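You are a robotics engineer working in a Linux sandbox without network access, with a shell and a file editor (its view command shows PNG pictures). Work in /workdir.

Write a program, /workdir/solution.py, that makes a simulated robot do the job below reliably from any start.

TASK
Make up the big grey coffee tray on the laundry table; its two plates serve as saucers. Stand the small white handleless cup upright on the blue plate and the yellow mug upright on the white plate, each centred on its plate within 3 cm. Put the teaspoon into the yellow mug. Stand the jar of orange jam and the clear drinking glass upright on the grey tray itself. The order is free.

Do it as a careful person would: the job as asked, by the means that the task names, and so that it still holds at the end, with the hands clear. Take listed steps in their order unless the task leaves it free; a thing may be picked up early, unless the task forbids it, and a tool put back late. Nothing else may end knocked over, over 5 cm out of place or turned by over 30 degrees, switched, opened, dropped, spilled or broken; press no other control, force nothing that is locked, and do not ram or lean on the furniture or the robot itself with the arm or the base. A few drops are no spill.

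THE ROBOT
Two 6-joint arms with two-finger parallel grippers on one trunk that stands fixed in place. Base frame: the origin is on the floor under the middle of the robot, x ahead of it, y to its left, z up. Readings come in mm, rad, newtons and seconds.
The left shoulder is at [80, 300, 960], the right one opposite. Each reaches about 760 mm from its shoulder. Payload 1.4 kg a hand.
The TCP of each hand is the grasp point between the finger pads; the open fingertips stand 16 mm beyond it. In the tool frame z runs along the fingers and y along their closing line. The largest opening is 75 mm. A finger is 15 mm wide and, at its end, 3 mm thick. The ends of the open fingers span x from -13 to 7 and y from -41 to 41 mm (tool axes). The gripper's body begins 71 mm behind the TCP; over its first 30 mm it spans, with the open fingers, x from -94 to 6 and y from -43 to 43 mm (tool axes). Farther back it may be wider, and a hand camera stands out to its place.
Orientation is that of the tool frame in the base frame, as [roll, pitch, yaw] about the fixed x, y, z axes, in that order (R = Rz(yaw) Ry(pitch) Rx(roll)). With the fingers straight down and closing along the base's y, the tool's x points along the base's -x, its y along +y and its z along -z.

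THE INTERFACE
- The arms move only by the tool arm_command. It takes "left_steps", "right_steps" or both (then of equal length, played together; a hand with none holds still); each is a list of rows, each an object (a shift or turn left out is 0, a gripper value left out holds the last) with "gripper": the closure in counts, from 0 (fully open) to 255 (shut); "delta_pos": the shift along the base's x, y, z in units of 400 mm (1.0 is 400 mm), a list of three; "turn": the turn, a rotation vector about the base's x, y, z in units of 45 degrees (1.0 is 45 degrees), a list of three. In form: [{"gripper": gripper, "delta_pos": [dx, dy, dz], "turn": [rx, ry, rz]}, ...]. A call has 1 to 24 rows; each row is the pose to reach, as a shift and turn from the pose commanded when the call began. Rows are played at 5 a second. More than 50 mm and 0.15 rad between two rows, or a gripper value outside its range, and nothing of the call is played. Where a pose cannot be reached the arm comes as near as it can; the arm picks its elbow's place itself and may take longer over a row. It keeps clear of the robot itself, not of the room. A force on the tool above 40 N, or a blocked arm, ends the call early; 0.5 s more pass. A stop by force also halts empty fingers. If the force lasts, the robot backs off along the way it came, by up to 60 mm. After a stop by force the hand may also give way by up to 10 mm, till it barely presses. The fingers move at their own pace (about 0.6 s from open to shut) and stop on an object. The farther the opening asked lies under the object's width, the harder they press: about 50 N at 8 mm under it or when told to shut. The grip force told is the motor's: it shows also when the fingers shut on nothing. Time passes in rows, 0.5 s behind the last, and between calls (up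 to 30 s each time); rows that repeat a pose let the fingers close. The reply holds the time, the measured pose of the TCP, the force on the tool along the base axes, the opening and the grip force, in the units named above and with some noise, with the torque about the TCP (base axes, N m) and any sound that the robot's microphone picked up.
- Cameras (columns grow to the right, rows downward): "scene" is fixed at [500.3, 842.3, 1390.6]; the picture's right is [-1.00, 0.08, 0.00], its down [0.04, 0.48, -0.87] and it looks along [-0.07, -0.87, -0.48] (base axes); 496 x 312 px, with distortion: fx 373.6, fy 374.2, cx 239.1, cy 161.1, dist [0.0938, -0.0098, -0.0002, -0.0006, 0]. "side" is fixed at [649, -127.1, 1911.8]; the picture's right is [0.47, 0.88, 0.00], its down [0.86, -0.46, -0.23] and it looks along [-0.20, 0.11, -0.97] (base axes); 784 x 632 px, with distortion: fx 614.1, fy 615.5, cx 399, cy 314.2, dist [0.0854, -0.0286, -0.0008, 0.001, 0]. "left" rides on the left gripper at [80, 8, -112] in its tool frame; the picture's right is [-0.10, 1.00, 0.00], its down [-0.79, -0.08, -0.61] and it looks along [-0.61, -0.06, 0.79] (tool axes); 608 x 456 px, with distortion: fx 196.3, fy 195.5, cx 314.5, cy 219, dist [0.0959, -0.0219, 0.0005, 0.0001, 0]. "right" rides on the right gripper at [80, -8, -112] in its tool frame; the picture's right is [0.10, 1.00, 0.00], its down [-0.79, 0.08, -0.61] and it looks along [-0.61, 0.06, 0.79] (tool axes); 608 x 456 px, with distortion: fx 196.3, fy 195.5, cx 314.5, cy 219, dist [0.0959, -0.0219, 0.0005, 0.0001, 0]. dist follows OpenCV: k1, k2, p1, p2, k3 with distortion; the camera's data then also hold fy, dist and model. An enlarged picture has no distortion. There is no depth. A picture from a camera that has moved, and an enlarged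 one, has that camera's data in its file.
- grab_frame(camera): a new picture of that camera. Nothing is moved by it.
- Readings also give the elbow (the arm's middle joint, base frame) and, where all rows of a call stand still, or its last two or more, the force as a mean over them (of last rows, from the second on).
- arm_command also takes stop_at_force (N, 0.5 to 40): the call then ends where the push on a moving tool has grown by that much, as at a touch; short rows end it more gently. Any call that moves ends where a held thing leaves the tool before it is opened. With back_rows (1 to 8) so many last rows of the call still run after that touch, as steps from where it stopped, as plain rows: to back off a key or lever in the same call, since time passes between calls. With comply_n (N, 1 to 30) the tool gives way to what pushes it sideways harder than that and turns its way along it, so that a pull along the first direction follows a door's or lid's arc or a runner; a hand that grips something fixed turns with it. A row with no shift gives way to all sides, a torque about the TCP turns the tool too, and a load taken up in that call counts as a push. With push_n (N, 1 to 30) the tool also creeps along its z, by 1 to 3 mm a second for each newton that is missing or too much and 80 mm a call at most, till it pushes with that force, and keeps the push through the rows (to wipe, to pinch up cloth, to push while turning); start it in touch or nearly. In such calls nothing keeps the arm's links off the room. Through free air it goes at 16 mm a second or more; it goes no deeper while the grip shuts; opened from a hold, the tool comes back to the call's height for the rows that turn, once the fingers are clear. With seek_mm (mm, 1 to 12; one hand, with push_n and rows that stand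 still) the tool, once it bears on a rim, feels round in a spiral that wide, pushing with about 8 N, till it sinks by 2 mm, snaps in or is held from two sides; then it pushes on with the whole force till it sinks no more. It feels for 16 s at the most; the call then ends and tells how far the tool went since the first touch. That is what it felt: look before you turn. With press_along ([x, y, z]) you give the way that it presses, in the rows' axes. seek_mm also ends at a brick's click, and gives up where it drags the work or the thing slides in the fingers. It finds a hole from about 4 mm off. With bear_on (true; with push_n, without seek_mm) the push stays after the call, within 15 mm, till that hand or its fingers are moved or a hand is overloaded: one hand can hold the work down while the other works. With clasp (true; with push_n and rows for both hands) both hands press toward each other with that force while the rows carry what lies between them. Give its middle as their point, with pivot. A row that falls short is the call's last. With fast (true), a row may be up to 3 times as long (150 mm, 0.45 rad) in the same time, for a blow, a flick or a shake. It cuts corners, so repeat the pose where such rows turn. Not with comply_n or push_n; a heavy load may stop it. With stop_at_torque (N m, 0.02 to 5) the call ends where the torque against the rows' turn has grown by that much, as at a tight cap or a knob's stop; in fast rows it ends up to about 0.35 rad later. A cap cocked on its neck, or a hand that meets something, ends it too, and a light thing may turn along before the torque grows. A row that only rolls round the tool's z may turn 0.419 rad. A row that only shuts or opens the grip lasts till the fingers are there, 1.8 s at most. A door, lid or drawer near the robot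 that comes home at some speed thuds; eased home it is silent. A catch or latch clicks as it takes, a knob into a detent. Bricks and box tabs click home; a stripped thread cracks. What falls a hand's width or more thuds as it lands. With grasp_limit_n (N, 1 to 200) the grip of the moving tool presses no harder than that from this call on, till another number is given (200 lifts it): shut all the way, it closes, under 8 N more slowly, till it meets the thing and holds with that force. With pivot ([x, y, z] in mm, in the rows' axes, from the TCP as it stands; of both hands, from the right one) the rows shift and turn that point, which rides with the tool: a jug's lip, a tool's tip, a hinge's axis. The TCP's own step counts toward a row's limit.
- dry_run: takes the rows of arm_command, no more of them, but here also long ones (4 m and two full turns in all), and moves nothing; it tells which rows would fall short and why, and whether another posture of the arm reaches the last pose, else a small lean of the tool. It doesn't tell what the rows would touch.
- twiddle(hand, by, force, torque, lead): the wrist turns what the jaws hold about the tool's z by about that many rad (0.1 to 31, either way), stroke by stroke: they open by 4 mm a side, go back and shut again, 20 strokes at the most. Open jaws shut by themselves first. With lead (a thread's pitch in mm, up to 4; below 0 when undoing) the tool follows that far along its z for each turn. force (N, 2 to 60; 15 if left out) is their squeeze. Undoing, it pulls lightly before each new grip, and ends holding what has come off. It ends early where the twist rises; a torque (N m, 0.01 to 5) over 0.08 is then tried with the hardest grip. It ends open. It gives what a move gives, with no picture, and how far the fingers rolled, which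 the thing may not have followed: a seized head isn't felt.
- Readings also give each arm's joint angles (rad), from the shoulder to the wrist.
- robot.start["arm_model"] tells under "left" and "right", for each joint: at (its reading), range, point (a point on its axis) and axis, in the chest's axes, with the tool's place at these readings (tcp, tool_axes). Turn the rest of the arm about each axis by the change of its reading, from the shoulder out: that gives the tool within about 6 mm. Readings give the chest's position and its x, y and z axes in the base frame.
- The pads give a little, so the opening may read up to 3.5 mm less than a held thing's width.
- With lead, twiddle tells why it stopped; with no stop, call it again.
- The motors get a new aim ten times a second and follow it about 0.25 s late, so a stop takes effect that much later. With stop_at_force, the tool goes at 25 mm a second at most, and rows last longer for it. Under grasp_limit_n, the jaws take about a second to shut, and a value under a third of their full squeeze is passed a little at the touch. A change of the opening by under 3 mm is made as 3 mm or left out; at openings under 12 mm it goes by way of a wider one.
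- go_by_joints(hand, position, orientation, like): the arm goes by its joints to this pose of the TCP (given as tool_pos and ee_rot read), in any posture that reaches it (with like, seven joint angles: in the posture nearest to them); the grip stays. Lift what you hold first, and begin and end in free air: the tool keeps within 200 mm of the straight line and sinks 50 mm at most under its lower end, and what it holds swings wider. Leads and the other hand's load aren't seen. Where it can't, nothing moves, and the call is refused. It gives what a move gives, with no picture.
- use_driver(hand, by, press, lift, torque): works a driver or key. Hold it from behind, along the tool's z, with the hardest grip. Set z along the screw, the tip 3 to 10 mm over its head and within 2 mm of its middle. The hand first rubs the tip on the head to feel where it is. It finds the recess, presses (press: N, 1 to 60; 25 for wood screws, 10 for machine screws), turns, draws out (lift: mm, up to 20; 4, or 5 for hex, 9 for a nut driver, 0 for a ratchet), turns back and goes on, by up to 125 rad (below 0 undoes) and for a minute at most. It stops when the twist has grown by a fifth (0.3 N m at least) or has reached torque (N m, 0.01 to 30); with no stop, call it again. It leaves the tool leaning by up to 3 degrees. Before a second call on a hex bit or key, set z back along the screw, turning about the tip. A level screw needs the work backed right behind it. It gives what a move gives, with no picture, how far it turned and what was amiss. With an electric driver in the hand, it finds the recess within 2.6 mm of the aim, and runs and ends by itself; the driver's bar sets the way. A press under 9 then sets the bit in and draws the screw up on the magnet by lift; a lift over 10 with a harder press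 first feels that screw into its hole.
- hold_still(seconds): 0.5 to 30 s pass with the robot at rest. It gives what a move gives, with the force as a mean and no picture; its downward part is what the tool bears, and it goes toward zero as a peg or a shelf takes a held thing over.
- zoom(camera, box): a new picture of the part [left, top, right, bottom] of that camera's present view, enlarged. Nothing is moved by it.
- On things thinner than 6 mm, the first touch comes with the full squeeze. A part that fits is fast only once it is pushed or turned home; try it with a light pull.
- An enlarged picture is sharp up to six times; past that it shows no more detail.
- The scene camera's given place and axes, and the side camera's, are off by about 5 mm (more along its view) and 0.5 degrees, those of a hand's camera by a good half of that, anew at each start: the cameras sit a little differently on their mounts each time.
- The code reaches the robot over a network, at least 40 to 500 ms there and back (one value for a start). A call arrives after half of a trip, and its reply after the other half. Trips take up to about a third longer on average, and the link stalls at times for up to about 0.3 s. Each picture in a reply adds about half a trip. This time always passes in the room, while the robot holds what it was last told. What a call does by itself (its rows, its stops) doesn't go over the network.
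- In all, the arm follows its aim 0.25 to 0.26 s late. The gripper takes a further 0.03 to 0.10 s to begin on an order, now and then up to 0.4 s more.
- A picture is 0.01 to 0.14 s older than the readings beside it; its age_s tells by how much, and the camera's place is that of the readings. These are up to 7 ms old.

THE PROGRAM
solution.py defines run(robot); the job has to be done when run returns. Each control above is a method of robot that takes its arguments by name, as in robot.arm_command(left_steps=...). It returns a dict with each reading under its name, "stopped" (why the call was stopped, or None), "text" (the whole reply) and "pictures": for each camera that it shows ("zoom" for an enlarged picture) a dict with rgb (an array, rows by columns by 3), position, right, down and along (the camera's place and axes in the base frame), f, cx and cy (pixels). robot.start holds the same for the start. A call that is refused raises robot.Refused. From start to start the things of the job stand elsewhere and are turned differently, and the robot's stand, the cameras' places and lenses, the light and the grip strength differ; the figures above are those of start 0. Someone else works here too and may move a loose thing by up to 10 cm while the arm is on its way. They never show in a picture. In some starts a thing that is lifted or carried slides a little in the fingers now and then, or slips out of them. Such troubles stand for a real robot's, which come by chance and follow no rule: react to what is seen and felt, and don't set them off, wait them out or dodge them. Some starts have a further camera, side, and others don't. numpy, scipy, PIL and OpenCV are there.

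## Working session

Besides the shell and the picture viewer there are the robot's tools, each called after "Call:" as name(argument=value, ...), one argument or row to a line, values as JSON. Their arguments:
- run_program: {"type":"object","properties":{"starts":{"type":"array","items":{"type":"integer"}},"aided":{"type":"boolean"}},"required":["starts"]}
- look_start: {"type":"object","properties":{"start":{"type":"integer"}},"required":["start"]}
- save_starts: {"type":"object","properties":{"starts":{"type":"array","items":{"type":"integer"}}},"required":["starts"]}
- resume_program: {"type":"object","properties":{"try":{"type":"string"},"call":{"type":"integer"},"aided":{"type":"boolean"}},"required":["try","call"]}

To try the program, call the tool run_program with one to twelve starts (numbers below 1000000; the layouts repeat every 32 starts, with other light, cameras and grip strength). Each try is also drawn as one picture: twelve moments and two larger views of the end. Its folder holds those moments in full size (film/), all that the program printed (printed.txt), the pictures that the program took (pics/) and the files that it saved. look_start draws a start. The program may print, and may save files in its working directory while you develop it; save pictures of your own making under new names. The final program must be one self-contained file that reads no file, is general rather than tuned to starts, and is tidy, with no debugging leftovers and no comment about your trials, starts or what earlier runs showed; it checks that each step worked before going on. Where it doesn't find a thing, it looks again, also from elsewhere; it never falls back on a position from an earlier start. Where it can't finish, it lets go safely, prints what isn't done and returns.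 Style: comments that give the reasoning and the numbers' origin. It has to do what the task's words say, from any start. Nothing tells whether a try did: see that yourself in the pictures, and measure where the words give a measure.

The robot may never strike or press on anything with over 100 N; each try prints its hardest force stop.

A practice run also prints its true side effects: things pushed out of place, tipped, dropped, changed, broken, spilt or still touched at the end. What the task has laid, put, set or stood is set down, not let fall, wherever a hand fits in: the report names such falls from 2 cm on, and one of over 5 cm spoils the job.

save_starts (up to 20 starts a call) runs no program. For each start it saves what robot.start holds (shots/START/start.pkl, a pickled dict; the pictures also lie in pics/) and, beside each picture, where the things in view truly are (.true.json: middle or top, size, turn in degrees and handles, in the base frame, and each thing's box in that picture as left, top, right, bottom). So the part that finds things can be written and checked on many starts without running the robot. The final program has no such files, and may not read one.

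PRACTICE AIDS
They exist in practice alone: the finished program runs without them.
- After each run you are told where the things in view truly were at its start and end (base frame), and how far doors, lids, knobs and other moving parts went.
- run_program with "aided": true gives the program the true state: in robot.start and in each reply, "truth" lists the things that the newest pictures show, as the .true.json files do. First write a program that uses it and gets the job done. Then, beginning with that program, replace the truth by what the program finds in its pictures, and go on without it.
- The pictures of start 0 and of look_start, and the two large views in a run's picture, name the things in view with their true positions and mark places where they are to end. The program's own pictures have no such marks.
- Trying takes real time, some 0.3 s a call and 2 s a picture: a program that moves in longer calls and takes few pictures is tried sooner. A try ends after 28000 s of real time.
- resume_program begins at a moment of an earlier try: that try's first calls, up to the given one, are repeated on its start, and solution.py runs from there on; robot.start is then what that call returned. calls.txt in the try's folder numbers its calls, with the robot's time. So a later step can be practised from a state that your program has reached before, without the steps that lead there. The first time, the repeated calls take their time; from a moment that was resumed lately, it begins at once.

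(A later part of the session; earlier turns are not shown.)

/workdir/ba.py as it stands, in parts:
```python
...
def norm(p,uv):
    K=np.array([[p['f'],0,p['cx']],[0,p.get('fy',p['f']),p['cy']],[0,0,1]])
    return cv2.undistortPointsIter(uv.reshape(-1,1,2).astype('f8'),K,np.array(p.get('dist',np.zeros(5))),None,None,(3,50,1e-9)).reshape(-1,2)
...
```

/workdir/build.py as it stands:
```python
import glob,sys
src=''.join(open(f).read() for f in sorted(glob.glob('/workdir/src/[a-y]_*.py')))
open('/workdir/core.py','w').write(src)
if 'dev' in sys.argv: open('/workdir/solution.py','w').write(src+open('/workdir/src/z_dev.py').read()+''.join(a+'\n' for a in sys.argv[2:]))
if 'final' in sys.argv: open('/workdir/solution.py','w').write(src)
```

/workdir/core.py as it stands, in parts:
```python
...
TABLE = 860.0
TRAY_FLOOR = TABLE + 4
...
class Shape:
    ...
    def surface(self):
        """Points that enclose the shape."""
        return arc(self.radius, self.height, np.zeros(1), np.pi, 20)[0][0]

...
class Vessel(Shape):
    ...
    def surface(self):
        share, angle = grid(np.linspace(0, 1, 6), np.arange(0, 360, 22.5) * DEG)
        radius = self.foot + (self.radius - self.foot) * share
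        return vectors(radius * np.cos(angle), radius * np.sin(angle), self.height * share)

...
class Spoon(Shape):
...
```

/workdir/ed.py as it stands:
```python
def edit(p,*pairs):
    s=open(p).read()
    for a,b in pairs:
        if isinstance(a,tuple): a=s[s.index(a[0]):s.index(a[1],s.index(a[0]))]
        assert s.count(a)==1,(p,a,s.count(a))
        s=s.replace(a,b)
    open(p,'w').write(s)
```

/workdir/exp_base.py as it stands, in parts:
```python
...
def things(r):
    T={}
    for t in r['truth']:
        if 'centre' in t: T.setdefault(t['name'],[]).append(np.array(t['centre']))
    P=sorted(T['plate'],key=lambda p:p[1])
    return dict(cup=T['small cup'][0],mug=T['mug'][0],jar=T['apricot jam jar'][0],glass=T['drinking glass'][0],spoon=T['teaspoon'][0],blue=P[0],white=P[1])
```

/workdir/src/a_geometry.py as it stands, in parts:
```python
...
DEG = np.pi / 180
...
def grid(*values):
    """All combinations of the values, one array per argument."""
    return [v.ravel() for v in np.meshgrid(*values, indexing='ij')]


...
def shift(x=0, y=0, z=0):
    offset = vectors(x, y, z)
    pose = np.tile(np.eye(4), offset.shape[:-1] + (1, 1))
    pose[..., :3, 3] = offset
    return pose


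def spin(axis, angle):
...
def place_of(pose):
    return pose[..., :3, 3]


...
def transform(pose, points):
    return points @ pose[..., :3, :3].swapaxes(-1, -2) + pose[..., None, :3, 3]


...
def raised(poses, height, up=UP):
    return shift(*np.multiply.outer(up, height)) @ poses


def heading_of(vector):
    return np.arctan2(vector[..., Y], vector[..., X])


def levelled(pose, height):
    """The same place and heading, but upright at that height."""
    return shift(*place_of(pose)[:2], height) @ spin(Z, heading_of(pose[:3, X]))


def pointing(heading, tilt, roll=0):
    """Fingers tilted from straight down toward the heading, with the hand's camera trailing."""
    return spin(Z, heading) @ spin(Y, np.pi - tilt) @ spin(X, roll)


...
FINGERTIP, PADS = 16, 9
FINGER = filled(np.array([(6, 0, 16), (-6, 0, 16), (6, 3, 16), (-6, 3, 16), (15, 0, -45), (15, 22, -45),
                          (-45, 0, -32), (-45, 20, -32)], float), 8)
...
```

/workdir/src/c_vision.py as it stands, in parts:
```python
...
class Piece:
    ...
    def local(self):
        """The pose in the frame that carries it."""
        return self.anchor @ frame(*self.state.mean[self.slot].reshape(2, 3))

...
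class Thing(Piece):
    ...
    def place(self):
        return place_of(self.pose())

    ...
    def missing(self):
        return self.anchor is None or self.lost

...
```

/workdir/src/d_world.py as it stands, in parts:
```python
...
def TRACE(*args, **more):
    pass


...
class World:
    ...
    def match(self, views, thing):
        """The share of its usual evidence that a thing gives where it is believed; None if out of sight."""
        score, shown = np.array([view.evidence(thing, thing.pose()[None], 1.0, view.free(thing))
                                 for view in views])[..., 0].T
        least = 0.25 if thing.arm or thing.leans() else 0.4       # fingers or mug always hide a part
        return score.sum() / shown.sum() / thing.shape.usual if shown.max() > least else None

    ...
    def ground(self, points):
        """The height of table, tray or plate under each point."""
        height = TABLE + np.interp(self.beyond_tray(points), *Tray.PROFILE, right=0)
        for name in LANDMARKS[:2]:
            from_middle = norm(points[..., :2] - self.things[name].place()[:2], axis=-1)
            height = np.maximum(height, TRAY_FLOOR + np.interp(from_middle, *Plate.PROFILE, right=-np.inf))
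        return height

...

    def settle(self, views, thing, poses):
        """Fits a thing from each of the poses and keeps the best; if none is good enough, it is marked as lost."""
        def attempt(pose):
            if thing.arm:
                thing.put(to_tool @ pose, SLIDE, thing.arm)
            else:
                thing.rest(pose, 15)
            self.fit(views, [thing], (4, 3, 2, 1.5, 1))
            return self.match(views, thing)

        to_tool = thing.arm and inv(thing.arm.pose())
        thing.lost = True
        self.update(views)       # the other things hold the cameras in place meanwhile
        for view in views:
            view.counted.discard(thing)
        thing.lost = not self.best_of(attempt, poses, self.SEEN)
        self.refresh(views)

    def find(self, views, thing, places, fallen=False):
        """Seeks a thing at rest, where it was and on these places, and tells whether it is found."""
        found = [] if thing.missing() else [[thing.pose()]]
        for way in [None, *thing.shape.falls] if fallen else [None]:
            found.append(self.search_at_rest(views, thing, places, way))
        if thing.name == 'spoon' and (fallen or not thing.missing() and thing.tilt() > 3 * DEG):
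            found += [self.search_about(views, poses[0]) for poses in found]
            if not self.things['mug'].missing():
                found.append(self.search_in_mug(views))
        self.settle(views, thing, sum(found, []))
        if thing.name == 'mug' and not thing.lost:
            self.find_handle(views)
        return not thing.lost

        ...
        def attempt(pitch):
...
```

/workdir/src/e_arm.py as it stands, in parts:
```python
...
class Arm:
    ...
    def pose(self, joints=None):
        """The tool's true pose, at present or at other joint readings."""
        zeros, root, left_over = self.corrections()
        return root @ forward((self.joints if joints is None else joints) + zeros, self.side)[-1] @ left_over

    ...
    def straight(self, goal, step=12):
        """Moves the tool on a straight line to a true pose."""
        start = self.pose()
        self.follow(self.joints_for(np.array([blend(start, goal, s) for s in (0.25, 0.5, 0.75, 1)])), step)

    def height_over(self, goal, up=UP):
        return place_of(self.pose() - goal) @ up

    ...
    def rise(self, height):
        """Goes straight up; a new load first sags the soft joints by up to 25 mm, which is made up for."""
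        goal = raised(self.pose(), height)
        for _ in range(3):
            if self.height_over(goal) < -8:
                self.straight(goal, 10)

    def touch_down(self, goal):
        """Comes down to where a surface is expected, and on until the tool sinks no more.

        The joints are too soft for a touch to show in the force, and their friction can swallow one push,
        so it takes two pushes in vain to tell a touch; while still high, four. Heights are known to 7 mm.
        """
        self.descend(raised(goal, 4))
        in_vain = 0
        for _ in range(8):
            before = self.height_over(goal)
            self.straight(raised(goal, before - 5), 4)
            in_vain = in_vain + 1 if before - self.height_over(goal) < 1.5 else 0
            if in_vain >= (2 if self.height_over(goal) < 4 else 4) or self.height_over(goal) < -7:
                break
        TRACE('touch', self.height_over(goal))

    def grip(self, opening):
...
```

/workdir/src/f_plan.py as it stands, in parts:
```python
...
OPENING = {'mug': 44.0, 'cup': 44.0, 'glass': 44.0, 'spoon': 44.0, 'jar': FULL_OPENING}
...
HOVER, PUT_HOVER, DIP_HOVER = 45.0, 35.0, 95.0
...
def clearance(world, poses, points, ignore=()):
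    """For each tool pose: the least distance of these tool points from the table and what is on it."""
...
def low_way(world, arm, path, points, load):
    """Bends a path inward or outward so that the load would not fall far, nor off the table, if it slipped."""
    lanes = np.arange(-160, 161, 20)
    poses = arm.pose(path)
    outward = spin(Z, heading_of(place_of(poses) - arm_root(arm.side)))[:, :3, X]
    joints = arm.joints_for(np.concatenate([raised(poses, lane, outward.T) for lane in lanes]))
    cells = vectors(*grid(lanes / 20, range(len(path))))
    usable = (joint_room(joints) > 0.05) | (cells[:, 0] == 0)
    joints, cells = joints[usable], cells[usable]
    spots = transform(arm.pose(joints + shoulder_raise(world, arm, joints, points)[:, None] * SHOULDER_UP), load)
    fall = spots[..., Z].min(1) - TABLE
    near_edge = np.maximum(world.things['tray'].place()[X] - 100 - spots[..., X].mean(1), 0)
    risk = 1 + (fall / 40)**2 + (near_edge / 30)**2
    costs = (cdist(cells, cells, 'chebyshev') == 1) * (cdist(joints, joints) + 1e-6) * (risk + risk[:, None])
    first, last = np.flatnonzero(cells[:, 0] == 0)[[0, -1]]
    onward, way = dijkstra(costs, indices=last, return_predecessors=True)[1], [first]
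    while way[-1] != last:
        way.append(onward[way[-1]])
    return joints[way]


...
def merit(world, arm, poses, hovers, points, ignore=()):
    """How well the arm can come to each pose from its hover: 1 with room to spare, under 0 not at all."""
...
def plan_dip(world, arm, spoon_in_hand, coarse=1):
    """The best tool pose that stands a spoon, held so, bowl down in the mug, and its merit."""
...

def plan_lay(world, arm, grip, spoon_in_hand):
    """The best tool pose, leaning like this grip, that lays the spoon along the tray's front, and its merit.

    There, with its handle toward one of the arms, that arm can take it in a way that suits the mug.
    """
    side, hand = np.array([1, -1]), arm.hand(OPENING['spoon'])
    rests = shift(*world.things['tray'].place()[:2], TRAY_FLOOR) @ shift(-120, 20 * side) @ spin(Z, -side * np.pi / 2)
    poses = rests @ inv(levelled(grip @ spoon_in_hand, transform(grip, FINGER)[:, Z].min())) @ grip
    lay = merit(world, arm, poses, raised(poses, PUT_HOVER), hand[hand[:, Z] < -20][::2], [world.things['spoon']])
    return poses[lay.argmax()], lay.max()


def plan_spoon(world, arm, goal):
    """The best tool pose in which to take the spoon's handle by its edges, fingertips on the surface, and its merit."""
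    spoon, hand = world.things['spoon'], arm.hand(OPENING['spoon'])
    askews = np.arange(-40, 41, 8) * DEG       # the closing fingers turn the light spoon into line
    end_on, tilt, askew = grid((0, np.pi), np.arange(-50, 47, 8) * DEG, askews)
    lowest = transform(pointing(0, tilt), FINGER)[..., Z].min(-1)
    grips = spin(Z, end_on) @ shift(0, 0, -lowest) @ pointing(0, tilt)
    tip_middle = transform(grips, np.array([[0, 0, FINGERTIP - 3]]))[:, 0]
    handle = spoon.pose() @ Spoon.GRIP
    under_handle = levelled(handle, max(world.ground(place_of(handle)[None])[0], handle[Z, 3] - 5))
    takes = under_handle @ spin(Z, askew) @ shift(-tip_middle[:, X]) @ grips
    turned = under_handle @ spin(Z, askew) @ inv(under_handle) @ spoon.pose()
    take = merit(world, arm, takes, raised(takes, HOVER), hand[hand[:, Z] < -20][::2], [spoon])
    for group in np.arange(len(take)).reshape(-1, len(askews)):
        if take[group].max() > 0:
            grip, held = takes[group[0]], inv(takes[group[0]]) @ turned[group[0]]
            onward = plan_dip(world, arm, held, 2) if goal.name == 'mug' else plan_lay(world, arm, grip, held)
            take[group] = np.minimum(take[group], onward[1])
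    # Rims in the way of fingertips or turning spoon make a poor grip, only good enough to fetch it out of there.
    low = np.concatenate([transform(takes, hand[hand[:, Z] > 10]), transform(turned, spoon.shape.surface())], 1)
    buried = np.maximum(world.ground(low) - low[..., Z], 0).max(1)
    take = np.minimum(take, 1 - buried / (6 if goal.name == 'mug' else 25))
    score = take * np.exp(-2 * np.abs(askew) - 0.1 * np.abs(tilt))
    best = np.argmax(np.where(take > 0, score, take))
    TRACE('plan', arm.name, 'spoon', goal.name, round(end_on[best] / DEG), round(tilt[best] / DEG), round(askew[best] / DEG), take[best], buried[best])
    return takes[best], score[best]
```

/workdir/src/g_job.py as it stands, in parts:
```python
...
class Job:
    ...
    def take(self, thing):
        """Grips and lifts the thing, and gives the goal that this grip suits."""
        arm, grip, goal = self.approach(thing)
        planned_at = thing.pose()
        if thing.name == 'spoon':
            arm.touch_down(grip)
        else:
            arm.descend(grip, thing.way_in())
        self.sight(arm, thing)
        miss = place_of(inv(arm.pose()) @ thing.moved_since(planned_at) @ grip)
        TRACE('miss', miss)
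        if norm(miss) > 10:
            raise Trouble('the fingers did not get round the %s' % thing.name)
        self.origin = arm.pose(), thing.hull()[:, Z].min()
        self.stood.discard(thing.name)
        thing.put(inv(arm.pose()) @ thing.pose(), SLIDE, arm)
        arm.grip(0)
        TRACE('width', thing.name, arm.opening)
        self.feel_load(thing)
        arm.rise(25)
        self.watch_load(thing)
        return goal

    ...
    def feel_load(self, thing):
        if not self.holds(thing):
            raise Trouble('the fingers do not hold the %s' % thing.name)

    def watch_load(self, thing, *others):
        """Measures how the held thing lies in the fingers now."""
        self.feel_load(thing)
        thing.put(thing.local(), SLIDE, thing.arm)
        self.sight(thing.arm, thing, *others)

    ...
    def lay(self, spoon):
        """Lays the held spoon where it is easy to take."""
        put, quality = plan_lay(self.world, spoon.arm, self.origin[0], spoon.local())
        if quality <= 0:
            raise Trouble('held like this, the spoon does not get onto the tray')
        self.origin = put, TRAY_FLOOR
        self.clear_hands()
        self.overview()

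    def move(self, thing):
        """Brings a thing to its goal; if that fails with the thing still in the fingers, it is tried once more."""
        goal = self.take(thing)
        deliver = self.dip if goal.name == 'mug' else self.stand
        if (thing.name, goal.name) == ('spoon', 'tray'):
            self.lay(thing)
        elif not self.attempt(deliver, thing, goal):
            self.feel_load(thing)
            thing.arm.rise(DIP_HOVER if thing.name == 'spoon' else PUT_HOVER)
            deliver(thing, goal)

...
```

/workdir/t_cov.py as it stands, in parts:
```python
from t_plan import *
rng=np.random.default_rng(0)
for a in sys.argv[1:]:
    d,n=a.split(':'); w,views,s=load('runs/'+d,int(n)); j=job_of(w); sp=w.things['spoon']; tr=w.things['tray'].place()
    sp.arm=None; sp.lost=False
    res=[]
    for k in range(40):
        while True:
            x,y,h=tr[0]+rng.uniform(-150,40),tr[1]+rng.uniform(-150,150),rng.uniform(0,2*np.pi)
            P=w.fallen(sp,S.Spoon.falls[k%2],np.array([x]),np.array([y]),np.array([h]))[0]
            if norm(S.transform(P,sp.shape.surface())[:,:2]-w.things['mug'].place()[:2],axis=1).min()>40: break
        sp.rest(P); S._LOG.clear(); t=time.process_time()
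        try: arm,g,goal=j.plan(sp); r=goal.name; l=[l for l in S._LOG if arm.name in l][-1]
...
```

```bash
cd /workdir; cp -r src bak/src_019b; python3 - <<'EOF'
from ed import edit
edit('src/a_geometry.py',
("""    return shift(*place_of(pose)[:2], height) @ spin(Z, heading_of(pose[:3, X]))""",
 """    return shift(pose[..., X, 3], pose[..., Y, 3], height) @ spin(Z, heading_of(pose[..., :3, X]))"""))
edit('src/d_world.py',
('''    def settle(self, views, thing, poses):
        """Fits a thing from each of the poses and keeps the best; if none is good enough, it is marked as lost."""
''','''    def settle(self, views, thing, poses, expected=np.inf):
        """Fits a thing from each of the poses and keeps the best; if none is good enough, it is marked as lost.

        Things mostly stay put, so the place where it is expected needs less evidence than any other.
        """
'''),
("""            return self.match(views, thing)

        to_tool""","""            return (self.match(views, thing) or 0) + 0.15 * (norm(thing.place() - expected) < 15)

        to_tool"""),
("""        self.settle(views, thing, sum(found, []))
""","""        self.settle(views, thing, sum(found, []), np.inf if thing.missing() else thing.place())
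"""))
edit('src/e_arm.py',
("""        TRACE('touch', self.height_over(goal))
""","""        if in_vain > 2:       # or the fingers would drag along what they press on
            self.straight(raised(self.pose(), 5 * (in_vain - 2)), 4)
        TRACE('touch', self.height_over(goal), in_vain)
"""))
edit('src/f_plan.py',
('''    """Bends a path inward or outward so that the load would not fall far, nor off the table, if it slipped."""
''','''    """Bends a path inward or outward so that a load that slipped would not fall far, onto a rim or off the table."""
'''),
("""    fall = spots[..., Z].min(1) - TABLE
    near_edge = np.maximum(world.things['tray'].place()[X] - 100 - spots[..., X].mean(1), 0)
    risk = 1 + (fall / 40)**2 + (near_edge / 30)**2
""","""    fall, middles = spots[..., Z].min(1) - TABLE, spots.mean(1, keepdims=True)
    uneven = np.ptp(world.ground(middles + 1.4 * (spots - middles)), axis=1)
    near_edge = np.maximum(world.things['tray'].place()[X] - 110 - middles[:, 0, X], 0)
    risk = 1 + (fall / 40)**2 + (uneven / 20)**2 + (near_edge / 30)**2
"""),
(("def plan_lay(", "    return takes[best], score[best]"), '''def plan_lay(world, arm, grip):
    """The best tool pose, leaning like this grip, that lays the spoon along the tray's front, and its merit.

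    There its handle points toward one of the arms, and that arm can take it in a way that suits the mug.
    """
    hand = arm.hand(OPENING['spoon'])
    rests = shift(*world.things['tray'].place()[:2], TRAY_FLOOR) @ shift(-120) @ spin(Z, np.array([90, -90]) * DEG)
    poses = rests @ inv(levelled(grip, transform(grip, FINGER)[:, Z].min())) @ grip
    lay = merit(world, arm, poses, raised(poses, PUT_HOVER), hand[hand[:, Z] < -20][::2], [world.things['spoon']])
    return poses[lay.argmax()], lay.max()


def plan_spoon(world, arm, goal):
    """The best tool pose in which to take the spoon's handle by its edges, fingertips on the surface, and its merit.

    If it is only to be fetched out of a corner, any part of the handle will do, and close to either finger.
    """
    spoon, hand, direct = world.things['spoon'], arm.hand(OPENING['spoon']), goal.name == 'mug'
    tilts, askews = np.arange(-50, 47, 8) * DEG, np.arange(-40, 41, 8) * DEG      # the fingers turn it into line
    end_on, tilt, along, aside, askew = grid((0, np.pi), tilts, [0] if direct else (-23, 0, 24, 46),
                                             [0] if direct else (-12, 0, 12), askews)
    lowest = transform(pointing(0, tilt), FINGER)[..., Z].min(-1)
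    grips = spin(Z, end_on) @ shift(0, 0, -lowest) @ pointing(0, tilt)
    tip_middle = transform(grips, np.array([[0, 0, FINGERTIP - 3]]))[:, 0]
    handle = spoon.pose() @ Spoon.GRIP @ shift(along)
    under_handle = levelled(handle, np.maximum(world.ground(place_of(handle)), handle[:, Z, 3] - 5))
    in_line = under_handle @ spin(Z, askew) @ shift(0, aside)
    takes, turned = in_line @ shift(-tip_middle[:, X]) @ grips, in_line @ inv(under_handle) @ spoon.pose()
    hovers, tips = raised(takes, HOVER), hand[hand[:, Z] > 10]
    take = merit(world, arm, takes, hovers, hand[hand[:, Z] < -20][::2], [spoon])
    take = np.minimum(take, clearance(world, hovers, tips, [spoon]) / 10)
    for group in np.arange(len(take)).reshape(2 * len(tilts), -1):
        if take[group].max() > 0:
            grip, held = takes[group[0]], inv(takes[group[0]]) @ turned[group[0]]
            onward = plan_dip(world, arm, held, 2) if direct else plan_lay(world, arm, grip)
            take[group] = np.minimum(take[group], onward[1])
    # Rims in the way of fingertips or turning spoon make a poor grip, only good enough to fetch it out of there.
    low = np.concatenate([transform(takes, tips), transform(turned, spoon.shape.surface())], 1)
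    buried = np.maximum(world.ground(low) - low[..., Z], 0).max(1)
    take = np.minimum(take, 1 - buried / 6 if direct else np.exp(-buried / 6))
    score = take * np.exp(-2 * np.abs(askew) - 0.1 * np.abs(tilt) - np.hypot(along / 100, aside / 25))
    best = np.argmax(np.where(take > 0, score, take))
    TRACE('plan', arm.name, 'spoon', goal.name, round(end_on[best] / DEG), round(tilt[best] / DEG), round(askew[best] / DEG), along[best], aside[best], take[best], buried[best])
'''))
edit('src/g_job.py',
("""        arm.rise(25)
        self.watch_load(thing)
        return goal""","""        arm.rise(25)
        self.feel_load(thing)
        return goal"""),
("""plan_lay(self.world, spoon.arm, self.origin[0], spoon.local())""","""plan_lay(self.world, spoon.arm, self.origin[0])"""),
("""        deliver = self.dip if goal.name == 'mug' else self.stand
        if (thing.name, goal.name) == ('spoon', 'tray'):
            self.lay(thing)
        elif not self.attempt(deliver, thing, goal):""","""        if (thing.name, goal.name) == ('spoon', 'tray'):
            self.lay(thing)
            return
        self.watch_load(thing)
        deliver = self.dip if goal.name == 'mug' else self.stand
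        if not self.attempt(deliver, thing, goal):"""))
EOF
cat ed.py; tail -8 src/f_plan.py | cut -c1-120
```

```text
def edit(p,*pairs):
    s=open(p).read()
    for a,b in pairs:
        if isinstance(a,tuple): a=s[s.index(a[0]):s.index(a[1],s.index(a[0]))]
        assert s.count(a)==1,(p,a,s.count(a))
        s=s.replace(a,b)
    open(p,'w').write(s)
    # Rims in the way of fingertips or turning spoon make a poor grip, only good enough to fetch it out of there.
    low = np.concatenate([transform(takes, tips), transform(turned, spoon.shape.surface())], 1)
    buried = np.maximum(world.ground(low) - low[..., Z], 0).max(1)
    take = np.minimum(take, 1 - buried / 6 if direct else np.exp(-buried / 6))
    score = take * np.exp(-2 * np.abs(askew) - 0.1 * np.abs(tilt) - np.hypot(along / 100, aside / 25))
    best = np.argmax(np.where(take > 0, score, take))
    TRACE('plan', arm.name, 'spoon', goal.name, round(end_on[best] / DEG), round(tilt[best] / DEG), round(askew[best] / 
    return takes[best], score[best]
```

```bash
cd /workdir; diff -r bak/src_019b src | grep -c '^[<>]'; python3 build.py dev && python3 -c "import solution" && timeout 500 python3 t_cov.py 018_start4:12 2>&1 | cut -c1-150 | tail -30
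```

```text
82
  (13,-140) h263 f0 tray plan right spoon tray 180 38 -16 0 0 0.77 1.27 0.3s
  (-117,109) h195 f1 tray plan right spoon tray 180 30 0 0 0 1.0 0.0 0.6s
  (-19,-33) h49 f1 tray plan right spoon tray 0 14 0 -23 12 1.0 0.0 0.4s
  (19,-82) h224 f0 tray plan right spoon tray 180 38 0 0 0 0.87 0.03 0.3s
  (1,-81) h19 f0 tray plan right spoon tray 0 22 0 0 0 1.0 0.0 0.3s
  (-40,-60) h242 f0 tray plan right spoon tray 180 30 0 -23 -12 0.51 0.0 0.4s
  (-66,136) h180 f1 tray plan left spoon tray 180 30 0 0 0 0.92 0.0 0.5s
  (30,-12) h273 f1 tray plan right spoon tray 180 46 -40 0 0 0.7 0.0 0.2s
  (-71,70) h256 f1 tray plan right spoon tray 180 30 0 24 0 1.0 0.0 0.6s
  (27,-116) h262 f0 tray plan right spoon tray 180 46 -16 24 0 0.6 3.02 0.2s
  (2,127) h96 f1 tray plan right spoon tray 0 46 -40 -23 0 0.73 1.63 0.2s
  (-43,-72) h87 f0 tray plan right spoon tray 180 -10 0 46 0 0.23 8.81 0.7s
  (19,-82) h45 f1 tray plan right spoon tray 0 30 0 -23 0 0.75 1.76 0.4s
  (-95,26) h199 f0 tray plan right spoon tray 180 22 0 0 0 1.0 0.0 0.5s
  (4,18) h104 f1 tray plan left spoon tray 180 46 24 24 0 0.75 1.29 0.2s
018_start4:12 [575. -59. 860.] {'mug': 25, 'tray': 15}
```

Call:
run_program(
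  starts=[73,74,75,77,78,79,81,82],
  aided=true,
)

```text
start 73: the program ran to its end; ended at 235 s after 213 calls; force stops 0; side effects: none; picture: runs/020_start73/film.png
truly, at the start (base frame, mm): small cup middle [450.0, -413.0, 899.0], turned -97.0 degrees; plate middle [580.0, -216.0, 875.0], turned 90.0 degrees; mug middle [564.0, 336.0, 901.0], turned 90.0 degrees; plate middle [580.0, -4.0, 875.0], turned 90.0 degrees; teaspoon middle [400.0, -110.0, 871.0], turned 90.0 degrees; apricot jam jar middle [382.0, 250.0, 911.0], turned -50.0 degrees; drip tray top [520.0, -110.0, 864.0], turned 90.0 degrees; drinking glass middle [490.0, 196.0, 913.0], turned 84.0 degrees; lid middle [382.0, 250.0, 959.0], turned -50.0 degrees; brass bangle middle [670.0, 445.0, 870.0], turned 90.0 degrees; notions tray middle [670.0, 470.0, 880.0], turned -90.0 degrees; thread drawer middle [573.0, 490.0, 668.0], slid to 0.0 (shut 0.0, open 368.0); coin middle [650.0, -520.0, 861.0], turned 90.0 degrees; denim patch middle [683.0, 302.0, 861.0], its own corners [[623.0, 388.0, 862.0], [612.0, 230.0, 862.0], [739.0, 218.0, 863.0], [750.0, 376.0, 861.0]], 100% lying open; steel bobbin middle [670.0, 590.0, 869.0], turned -90.0 degrees; peg drawer middle [573.0, -650.0, 668.0], slid to 0.0 (shut 0.0, open 368.0)
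truly, at the end (base frame, mm): small cup middle [583.0, -214.0, 908.0], turned -79.0 degrees; plate middle [580.0, -216.0, 875.0], turned 90.0 degrees; mug middle [586.0, 13.0, 910.0], turned 76.0 degrees; plate middle [581.0, -4.0, 875.0], turned 90.0 degrees; teaspoon middle [606.0, 8.0, 939.0], turned -155.0 degrees; apricot jam jar middle [409.0, -75.0, 915.0], turned -87.0 degrees; drip tray top [521.0, -110.0, 864.0], turned 90.0 degrees; drinking glass middle [412.0, 46.0, 917.0], turned 66.0 degrees; lid middle [409.0, -75.0, 963.0], turned -87.0 degrees; drip tray middle [521.0, -110.0, 869.0], turned 90.0 degrees
truly, parts that move: thread drawer slides from 0 (shut) to 368 (open) mm: 0 at the start, 0 to 0 on the way, 0 at the end; peg drawer slides from 0 (shut) to 368 (open) mm: 0 at the start, 0 to 0 on the way, 0 at the end; bobbin winder slider slides from 0 (shut) to 30 (open) mm: 0 at the start, 0 to 0 on the way, 0 at the end; button press lever turns from -55 (shut) to 0 (open) degrees: -55 at the start, -55 to -55 on the way, -55 at the end; ultrasonic start button slides from 0 (shut) to 4 (open) mm: -0 at the start, -0 to -0 on the way, -0 at the end; ultrasonic cleaner lid turns from 0 (shut) to 100 (open) degrees: -0 at the start, -0 to -0 on the way, -0 at the end
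The tray is made up.

start 74: the program ran to its end; ended at 224 s after 198 calls; force stops 0; side effects: none; picture: runs/020_start74/film.png
truly, at the start (base frame, mm): small cup middle [443.0, -436.0, 899.0], turned 145.0 degrees; plate middle [580.0, -216.0, 875.0], turned 90.0 degrees; mug middle [487.0, 435.0, 901.0], turned 90.0 degrees; plate middle [580.0, -4.0, 875.0], turned 90.0 degrees; teaspoon middle [400.0, -110.0, 871.0], turned 90.0 degrees; apricot jam jar middle [409.0, 193.0, 911.0], turned -110.0 degrees; drip tray top [520.0, -110.0, 864.0], turned 90.0 degrees; drinking glass middle [566.0, 176.0, 913.0], turned -86.0 degrees; lid middle [409.0, 193.0, 959.0], turned -111.0 degrees; denim patch middle [683.0, 302.0, 861.0], its own corners [[623.0, 388.0, 862.0], [612.0, 230.0, 862.0], [739.0, 218.0, 863.0], [750.0, 376.0, 861.0]], 100% lying open; brass bangle middle [670.0, 445.0, 870.0], turned 90.0 degrees; notions tray middle [670.0, 470.0, 880.0], turned -90.0 degrees; thread drawer middle [573.0, 490.0, 668.0], slid to 0.0 (shut 0.0, open 368.0); coin middle [650.0, -520.0, 861.0], turned 90.0 degrees; rolled sports sock pair middle [662.0, -397.0, 883.0]; steel bobbin middle [670.0, 590.0, 869.0], turned -90.0 degrees
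truly, at the end (base frame, mm): small cup middle [582.0, -214.0, 908.0], turned 176.0 degrees; plate middle [580.0, -216.0, 875.0], turned 90.0 degrees; mug middle [597.0, 2.0, 910.0], turned 28.0 degrees; plate middle [580.0, -4.0, 875.0], turned 90.0 degrees; teaspoon middle [604.0, 6.0, 938.0], turned -156.0 degrees; apricot jam jar middle [410.0, -76.0, 915.0], turned -138.0 degrees; drip tray top [520.0, -110.0, 864.0], turned 90.0 degrees; drinking glass middle [412.0, 45.0, 917.0], turned -114.0 degrees; lid middle [410.0, -76.0, 963.0], turned -138.0 degrees; drip tray middle [520.0, -110.0, 869.0], turned 90.0 degrees
truly, parts that move: thread drawer slides from 0 (shut) to 368 (open) mm: 0 at the start, 0 to 0 on the way, 0 at the end; bobbin winder slider slides from 0 (shut) to 30 (open) mm: 0 at the start, 0 to 0 on the way, 0 at the end; ultrasonic start button slides from 0 (shut) to 4 (open) mm: -0 at the start, -0 to -0 on the way, -0 at the end; button press lever turns from -55 (shut) to 0 (open) degrees: -55 at the start, -55 to -55 on the way, -55 at the end; ultrasonic cleaner lid turns from 0 (shut) to 100 (open) degrees: -0 at the start, -0 to -0 on the way, -0 at the end
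The tray is made up.

start 75: the program ran to its end; ended at 224 s after 182 calls; force stops 0; side effects: none; picture: runs/020_start75/film.png
truly, at the start (base frame, mm): small cup middle [551.0, -342.0, 899.0], turned 125.0 degrees; plate middle [630.0, -66.0, 875.0], turned 90.0 degrees; mug middle [538.0, 443.0, 901.0], turned 90.0 degrees; plate middle [630.0, 146.0, 875.0], turned 90.0 degrees; teaspoon middle [450.0, 40.0, 871.0], turned 90.0 degrees; apricot jam jar middle [435.0, 375.0, 911.0], turned -142.0 degrees; drip tray top [570.0, 40.0, 864.0], turned 90.0 degrees; drinking glass middle [570.0, 320.0, 913.0], turned 90.0 degrees; lid middle [435.0, 375.0, 959.0], turned -142.0 degrees; peg drawer middle [623.0, -500.0, 668.0], slid to 0.0 (shut 0.0, open 368.0); coin middle [700.0, -370.0, 861.0], turned 90.0 degrees; drip tray middle [570.0, 40.0, 869.0], turned 90.0 degrees; rolled sports sock pair middle [712.0, -247.0, 883.0]; pink flannel middle [812.0, -561.0, 863.0], its own corners [[669.0, -435.0, 864.0], [683.0, -694.0, 863.0], [946.0, -683.0, 864.0], [931.0, -423.0, 863.0]], 100% lying open; rolled sports sock pair middle [809.0, -327.0, 884.0]
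truly, at the end (base frame, mm): small cup middle [635.0, -64.0, 908.0], turned 160.0 degrees; plate middle [631.0, -66.0, 875.0], turned 90.0 degrees; mug middle [621.0, 161.0, 910.0], turned 125.0 degrees; plate middle [631.0, 146.0, 875.0], turned 90.0 degrees; teaspoon middle [617.0, 170.0, 940.0], turned -63.0 degrees; apricot jam jar middle [459.0, 79.0, 915.0], turned -179.0 degrees; drip tray top [571.0, 41.0, 864.0], turned 90.0 degrees; drinking glass middle [462.0, 196.0, 917.0], turned 60.0 degrees; lid middle [459.0, 79.0, 963.0], turned -179.0 degrees
truly, parts that move: peg drawer slides from 0 (shut) to 368 (open) mm: 0 at the start, 0 to 0 on the way, 0 at the end; bobbin winder slider slides from 0 (shut) to 30 (open) mm: 0 at the start, 0 to 0 on the way, 0 at the end; button press lever turns from -55 (shut) to 0 (open) degrees: -55 at the start, -55 to -55 on the way, -55 at the end; thread drawer slides from 0 (shut) to 368 (open) mm: 0 at the start, 0 to 0 on the way, 0 at the end; ultrasonic start button slides from 0 (shut) to 4 (open) mm: -0 at the start, -0 to -0 on the way, -0 at the end; ultrasonic cleaner lid turns from 0 (shut) to 100 (open) degrees: -0 at the start, -0 to -0 on the way, -0 at the end
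The tray is made up.

start 77: the program ran to its end; ended at 412 s after 285 calls; force stops 0; side effects: none; picture: runs/020_start77/film.png
truly, at the start (base frame, mm): small cup middle [448.0, -442.0, 899.0], turned -93.0 degrees; plate middle [580.0, -216.0, 875.0], turned 90.0 degrees; mug middle [535.0, 435.0, 901.0], turned 90.0 degrees; plate middle [580.0, -4.0, 875.0], turned 90.0 degrees; teaspoon middle [400.0, -110.0, 871.0], turned 90.0 degrees; apricot jam jar middle [396.0, 266.0, 911.0], turned 26.0 degrees; drip tray top [520.0, -110.0, 864.0], turned 90.0 degrees; drinking glass middle [520.0, 170.0, 913.0], turned 90.0 degrees; lid middle [396.0, 266.0, 959.0], turned 25.0 degrees; denim patch middle [683.0, 302.0, 861.0], its own corners [[623.0, 388.0, 862.0], [612.0, 230.0, 862.0], [739.0, 218.0, 863.0], [750.0, 376.0, 861.0]], 100% lying open; brass bangle middle [670.0, 445.0, 870.0], turned 90.0 degrees; notions tray middle [670.0, 470.0, 880.0], turned -90.0 degrees; thread drawer middle [573.0, 490.0, 668.0], slid to 0.0 (shut 0.0, open 368.0); button blank middle [720.0, 50.0, 862.0], turned 90.0 degrees; steel bobbin middle [670.0, 590.0, 869.0], turned -90.0 degrees; button blank middle [760.0, 60.0, 862.0], turned 90.0 degrees
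truly, at the end (base frame, mm): small cup middle [582.0, -214.0, 908.0], turned -71.0 degrees; plate middle [581.0, -216.0, 875.0], turned 90.0 degrees; mug middle [572.0, 15.0, 910.0], turned 108.0 degrees; plate middle [581.0, -3.0, 875.0], turned 90.0 degrees; teaspoon middle [603.0, 3.0, 938.0], turned -169.0 degrees; apricot jam jar middle [409.0, -75.0, 915.0], turned -18.0 degrees; drip tray top [522.0, -109.0, 864.0], turned 90.0 degrees; drinking glass middle [411.0, 44.0, 917.0], turned 71.0 degrees; lid middle [409.0, -75.0, 963.0], turned -18.0 degrees; drip tray middle [522.0, -109.0, 869.0], turned 90.0 degrees
truly, parts that move: thread drawer slides from 0 (shut) to 368 (open) mm: 0 at the start, 0 to 0 on the way, 0 at the end; bobbin winder slider slides from 0 (shut) to 30 (open) mm: 0 at the start, 0 to 0 on the way, 0 at the end; button press lever turns from -55 (shut) to 0 (open) degrees: -55 at the start, -55 to -55 on the way, -55 at the end; sewing machine handwheel turns from 0 (shut) to 360 (open) degrees: 0 at the start, 0 to 0 on the way, 0 at the end; sewing speed slider slides from 0 (shut) to 30 (open) mm: 0 at the start, 0 to 0 on the way, 0 at the end; ultrasonic start button slides from 0 (shut) to 4 (open) mm: -0 at the start, -0 to -0 on the way, -0 at the end; ultrasonic cleaner lid turns from 0 (shut) to 100 (open) degrees: -0 at the start, -0 to -0 on the way, -0 at the end
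Trouble: the left arm stopped: stopped in row 6 (left hand): the held thing left the tool; the commanded pose is now the measured one
Trouble: the fingers do not hold the mug
Trouble: the left arm stopped: stopped in row 6 (left hand): the held thing left the tool; the commanded pose is now the measured one
Trouble: the fingers do not hold the mug
The tray is made up.

start 78: the program ran to its end; ended at 268 s after 216 calls; force stops 0; side effects: none; picture: runs/020_start78/film.png
truly, at the start (base frame, mm): small cup middle [582.0, -432.0, 899.0], turned -54.0 degrees; plate middle [630.0, -166.0, 875.0], turned 90.0 degrees; mug middle [594.0, 472.0, 901.0], turned 90.0 degrees; plate middle [630.0, 46.0, 875.0], turned 90.0 degrees; teaspoon middle [450.0, -60.0, 871.0], turned 90.0 degrees; apricot jam jar middle [459.0, 278.0, 911.0], turned -73.0 degrees; drip tray top [570.0, -60.0, 864.0], turned 90.0 degrees; drinking glass middle [570.0, 220.0, 913.0], turned 90.0 degrees; lid middle [459.0, 278.0, 959.0], turned -73.0 degrees; coin middle [700.0, -470.0, 861.0], turned 90.0 degrees; peg drawer middle [623.0, -600.0, 668.0], slid to 0.0 (shut 0.0, open 368.0); rolled sports sock pair middle [712.0, -347.0, 883.0]; denim patch middle [733.0, 352.0, 861.0], its own corners [[673.0, 438.0, 862.0], [662.0, 280.0, 862.0], [789.0, 268.0, 863.0], [800.0, 426.0, 861.0]], 100% lying open; drip tray middle [570.0, -60.0, 869.0], turned 90.0 degrees
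truly, at the end (base frame, mm): small cup middle [635.0, -165.0, 908.0], turned -28.0 degrees; plate middle [632.0, -166.0, 875.0], turned 90.0 degrees; mug middle [650.0, 57.0, 910.0], turned 43.0 degrees; plate middle [632.0, 46.0, 875.0], turned 90.0 degrees; teaspoon middle [661.0, 54.0, 939.0], turned -157.0 degrees; apricot jam jar middle [462.0, -23.0, 915.0], turned -114.0 degrees; drip tray top [573.0, -59.0, 864.0], turned 90.0 degrees; drinking glass middle [464.0, 95.0, 917.0], turned 65.0 degrees; lid middle [462.0, -23.0, 963.0], turned -114.0 degrees
truly, parts that move: peg drawer slides from 0 (shut) to 368 (open) mm: 0 at the start, 0 to 0 on the way, 0 at the end; bobbin winder slider slides from 0 (shut) to 30 (open) mm: 0 at the start, 0 to 0 on the way, 0 at the end; sewing speed slider slides from 0 (shut) to 30 (open) mm: 0 at the start, 0 to 0 on the way, 0 at the end; thread drawer slides from 0 (shut) to 368 (open) mm: 0 at the start, 0 to 0 on the way, 0 at the end; ultrasonic start button slides from 0 (shut) to 4 (open) mm: -0 at the start, -0 to -0 on the way, -0 at the end; ultrasonic cleaner lid turns from 0 (shut) to 100 (open) degrees: -0 at the start, -0 to -0 on the way, -0 at the end; button press lever turns from -55 (shut) to 0 (open) degrees: -55 at the start, -55 to -55 on the way, -55 at the end
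The tray is made up.

start 79: the program ran to its end; ended at 307 s after 228 calls; force stops 0; side effects: none; picture: runs/020_start79/film.png
truly, at the start (base frame, mm): small cup middle [600.0, -368.0, 899.0], turned -109.0 degrees; plate middle [625.0, -151.0, 875.0], turned 90.0 degrees; mug middle [513.0, 458.0, 901.0], turned 90.0 degrees; plate middle [625.0, 61.0, 875.0], turned 90.0 degrees; teaspoon middle [445.0, -45.0, 871.0], turned 90.0 degrees; apricot jam jar middle [413.0, 277.0, 911.0], turned 15.0 degrees; drip tray top [565.0, -45.0, 864.0], turned 90.0 degrees; drinking glass middle [561.0, 254.0, 913.0], turned -80.0 degrees; lid middle [413.0, 277.0, 959.0], turned 15.0 degrees; brass bangle middle [720.0, 495.0, 870.0], turned 90.0 degrees; thread drawer middle [623.0, 540.0, 668.0], slid to 0.0 (shut 0.0, open 368.0); notions tray middle [720.0, 520.0, 880.0], turned -90.0 degrees; denim patch middle [733.0, 352.0, 861.0], its own corners [[673.0, 438.0, 862.0], [662.0, 280.0, 862.0], [789.0, 268.0, 863.0], [800.0, 426.0, 861.0]], 100% lying open; drip tray middle [565.0, -45.0, 869.0], turned 90.0 degrees; rolled sports sock pair middle [712.0, -347.0, 883.0]; steel bobbin middle [720.0, 640.0, 869.0], turned -90.0 degrees
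truly, at the end (base frame, mm): small cup middle [628.0, -150.0, 908.0], turned -78.0 degrees; plate middle [625.0, -151.0, 875.0], turned 90.0 degrees; mug middle [644.0, 73.0, 910.0], turned 49.0 degrees; plate middle [626.0, 61.0, 875.0], turned 90.0 degrees; teaspoon middle [657.0, 71.0, 939.0], turned -159.0 degrees; apricot jam jar middle [456.0, -9.0, 915.0], turned -20.0 degrees; drip tray top [566.0, -45.0, 864.0], turned 90.0 degrees; drinking glass middle [457.0, 110.0, 917.0], turned -107.0 degrees; lid middle [456.0, -9.0, 963.0], turned -20.0 degrees
truly, parts that move: thread drawer slides from 0 (shut) to 368 (open) mm: 0 at the start, 0 to 0 on the way, 0 at the end; bobbin winder slider slides from 0 (shut) to 30 (open) mm: 0 at the start, 0 to 0 on the way, 0 at the end; ultrasonic start button slides from 0 (shut) to 4 (open) mm: -0 at the start, -0 to -0 on the way, -0 at the end; button press lever turns from -55 (shut) to 0 (open) degrees: -55 at the start, -55 to -55 on the way, -55 at the end; ultrasonic cleaner lid turns from 0 (shut) to 100 (open) degrees: -0 at the start, -0 to -0 on the way, -0 at the end
The tray is made up.

start 81: the program ran to its end; ended at 276 s after 194 calls; force stops 0; side effects: none; picture: runs/020_start81/film.png
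truly, at the start (base frame, mm): small cup middle [564.0, -394.0, 899.0], turned -51.0 degrees; plate middle [630.0, -166.0, 875.0], turned 90.0 degrees; mug middle [567.0, 352.0, 901.0], turned 90.0 degrees; plate middle [630.0, 46.0, 875.0], turned 90.0 degrees; teaspoon middle [450.0, -60.0, 871.0], turned 90.0 degrees; apricot jam jar middle [446.0, 341.0, 911.0], turned 99.0 degrees; drip tray top [570.0, -60.0, 864.0], turned 90.0 degrees; drinking glass middle [570.0, 220.0, 913.0], turned 90.0 degrees; lid middle [446.0, 341.0, 959.0], turned 99.0 degrees; coin middle [700.0, -470.0, 861.0], turned 90.0 degrees; peg drawer middle [623.0, -600.0, 668.0], slid to 0.0 (shut 0.0, open 368.0); rolled sports sock pair middle [712.0, -347.0, 883.0]; denim patch middle [733.0, 352.0, 861.0], its own corners [[673.0, 438.0, 862.0], [662.0, 280.0, 862.0], [789.0, 268.0, 863.0], [800.0, 426.0, 861.0]], 100% lying open; drip tray middle [570.0, -60.0, 869.0], turned 90.0 degrees
truly, at the end (base frame, mm): small cup middle [631.0, -165.0, 908.0], turned -55.0 degrees; plate middle [631.0, -166.0, 875.0], turned 90.0 degrees; mug middle [622.0, 61.0, 910.0], turned 123.0 degrees; plate middle [631.0, 46.0, 875.0], turned 90.0 degrees; teaspoon middle [654.0, 61.0, 938.0], turned -156.0 degrees; apricot jam jar middle [461.0, -24.0, 915.0], turned 62.0 degrees; drip tray top [572.0, -59.0, 864.0], turned 90.0 degrees; drinking glass middle [463.0, 94.0, 917.0], turned 83.0 degrees; lid middle [461.0, -24.0, 963.0], turned 62.0 degrees
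truly, parts that move: peg drawer slides from 0 (shut) to 368 (open) mm: 0 at the start, 0 to 0 on the way, 0 at the end; bobbin winder slider slides from 0 (shut) to 30 (open) mm: 0 at the start, 0 to 0 on the way, 0 at the end; button press lever turns from -55 (shut) to 0 (open) degrees: -55 at the start, -55 to -55 on the way, -55 at the end; thread drawer slides from 0 (shut) to 368 (open) mm: 0 at the start, 0 to 0 on the way, 0 at the end; ultrasonic start button slides from 0 (shut) to 4 (open) mm: -0 at the start, -0 to -0 on the way, -0 at the end; ultrasonic cleaner lid turns from 0 (shut) to 100 (open) degrees: -0 at the start, -0 to -0 on the way, -0 at the end
The tray is made up.

start 82: the program ran to its end; ended at 276 s after 199 calls; force stops 0; side effects: none; picture: runs/020_start82/film.png
truly, at the start (base frame, mm): small cup middle [539.0, -422.0, 899.0], turned -164.0 degrees; plate middle [580.0, -216.0, 875.0], turned 90.0 degrees; mug middle [466.0, 435.0, 901.0], turned 90.0 degrees; plate middle [580.0, -4.0, 875.0], turned 90.0 degrees; teaspoon middle [400.0, -110.0, 871.0], turned 90.0 degrees; apricot jam jar middle [372.0, 286.0, 911.0], turned -139.0 degrees; drip tray top [520.0, -110.0, 864.0], turned 90.0 degrees; drinking glass middle [497.0, 179.0, 913.0], turned -168.0 degrees; lid middle [372.0, 286.0, 959.0], turned -139.0 degrees; denim patch middle [683.0, 302.0, 861.0], its own corners [[623.0, 388.0, 862.0], [612.0, 230.0, 862.0], [739.0, 218.0, 863.0], [750.0, 376.0, 861.0]], 100% lying open; brass bangle middle [670.0, 445.0, 870.0], turned 90.0 degrees; notions tray middle [670.0, 470.0, 880.0], turned -90.0 degrees; coin middle [650.0, -520.0, 861.0], turned 90.0 degrees; rolled sports sock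 pair middle [662.0, -397.0, 883.0]; steel bobbin middle [670.0, 590.0, 869.0], turned -90.0 degrees; button blank middle [720.0, 50.0, 862.0], turned 90.0 degrees
truly, at the end (base frame, mm): small cup middle [583.0, -216.0, 908.0], turned -146.0 degrees; plate middle [581.0, -216.0, 875.0], turned 90.0 degrees; mug middle [600.0, 7.0, 910.0], turned 42.0 degrees; plate middle [581.0, -4.0, 875.0], turned 90.0 degrees; teaspoon middle [609.0, 7.0, 938.0], turned -156.0 degrees; apricot jam jar middle [411.0, -74.0, 915.0], turned -178.0 degrees; drip tray top [522.0, -110.0, 864.0], turned 90.0 degrees; drinking glass middle [413.0, 42.0, 917.0], turned 163.0 degrees; lid middle [411.0, -74.0, 963.0], turned -178.0 degrees; drip tray middle [522.0, -110.0, 869.0], turned 90.0 degrees
truly, parts that move: button press lever turns from -55 (shut) to 0 (open) degrees: -55 at the start, -55 to -55 on the way, -55 at the end; bobbin winder slider slides from 0 (shut) to 30 (open) mm: 0 at the start, 0 to 0 on the way, 0 at the end; thread drawer slides from 0 (shut) to 368 (open) mm: 0 at the start, 0 to 0 on the way, 0 at the end; ultrasonic start button slides from 0 (shut) to 4 (open) mm: -0 at the start, -0 to -0 on the way, -0 at the end; ultrasonic cleaner lid turns from 0 (shut) to 100 (open) degrees: -0 at the start, -0 to -0 on the way, -0 at the end
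The tray is made up.
```

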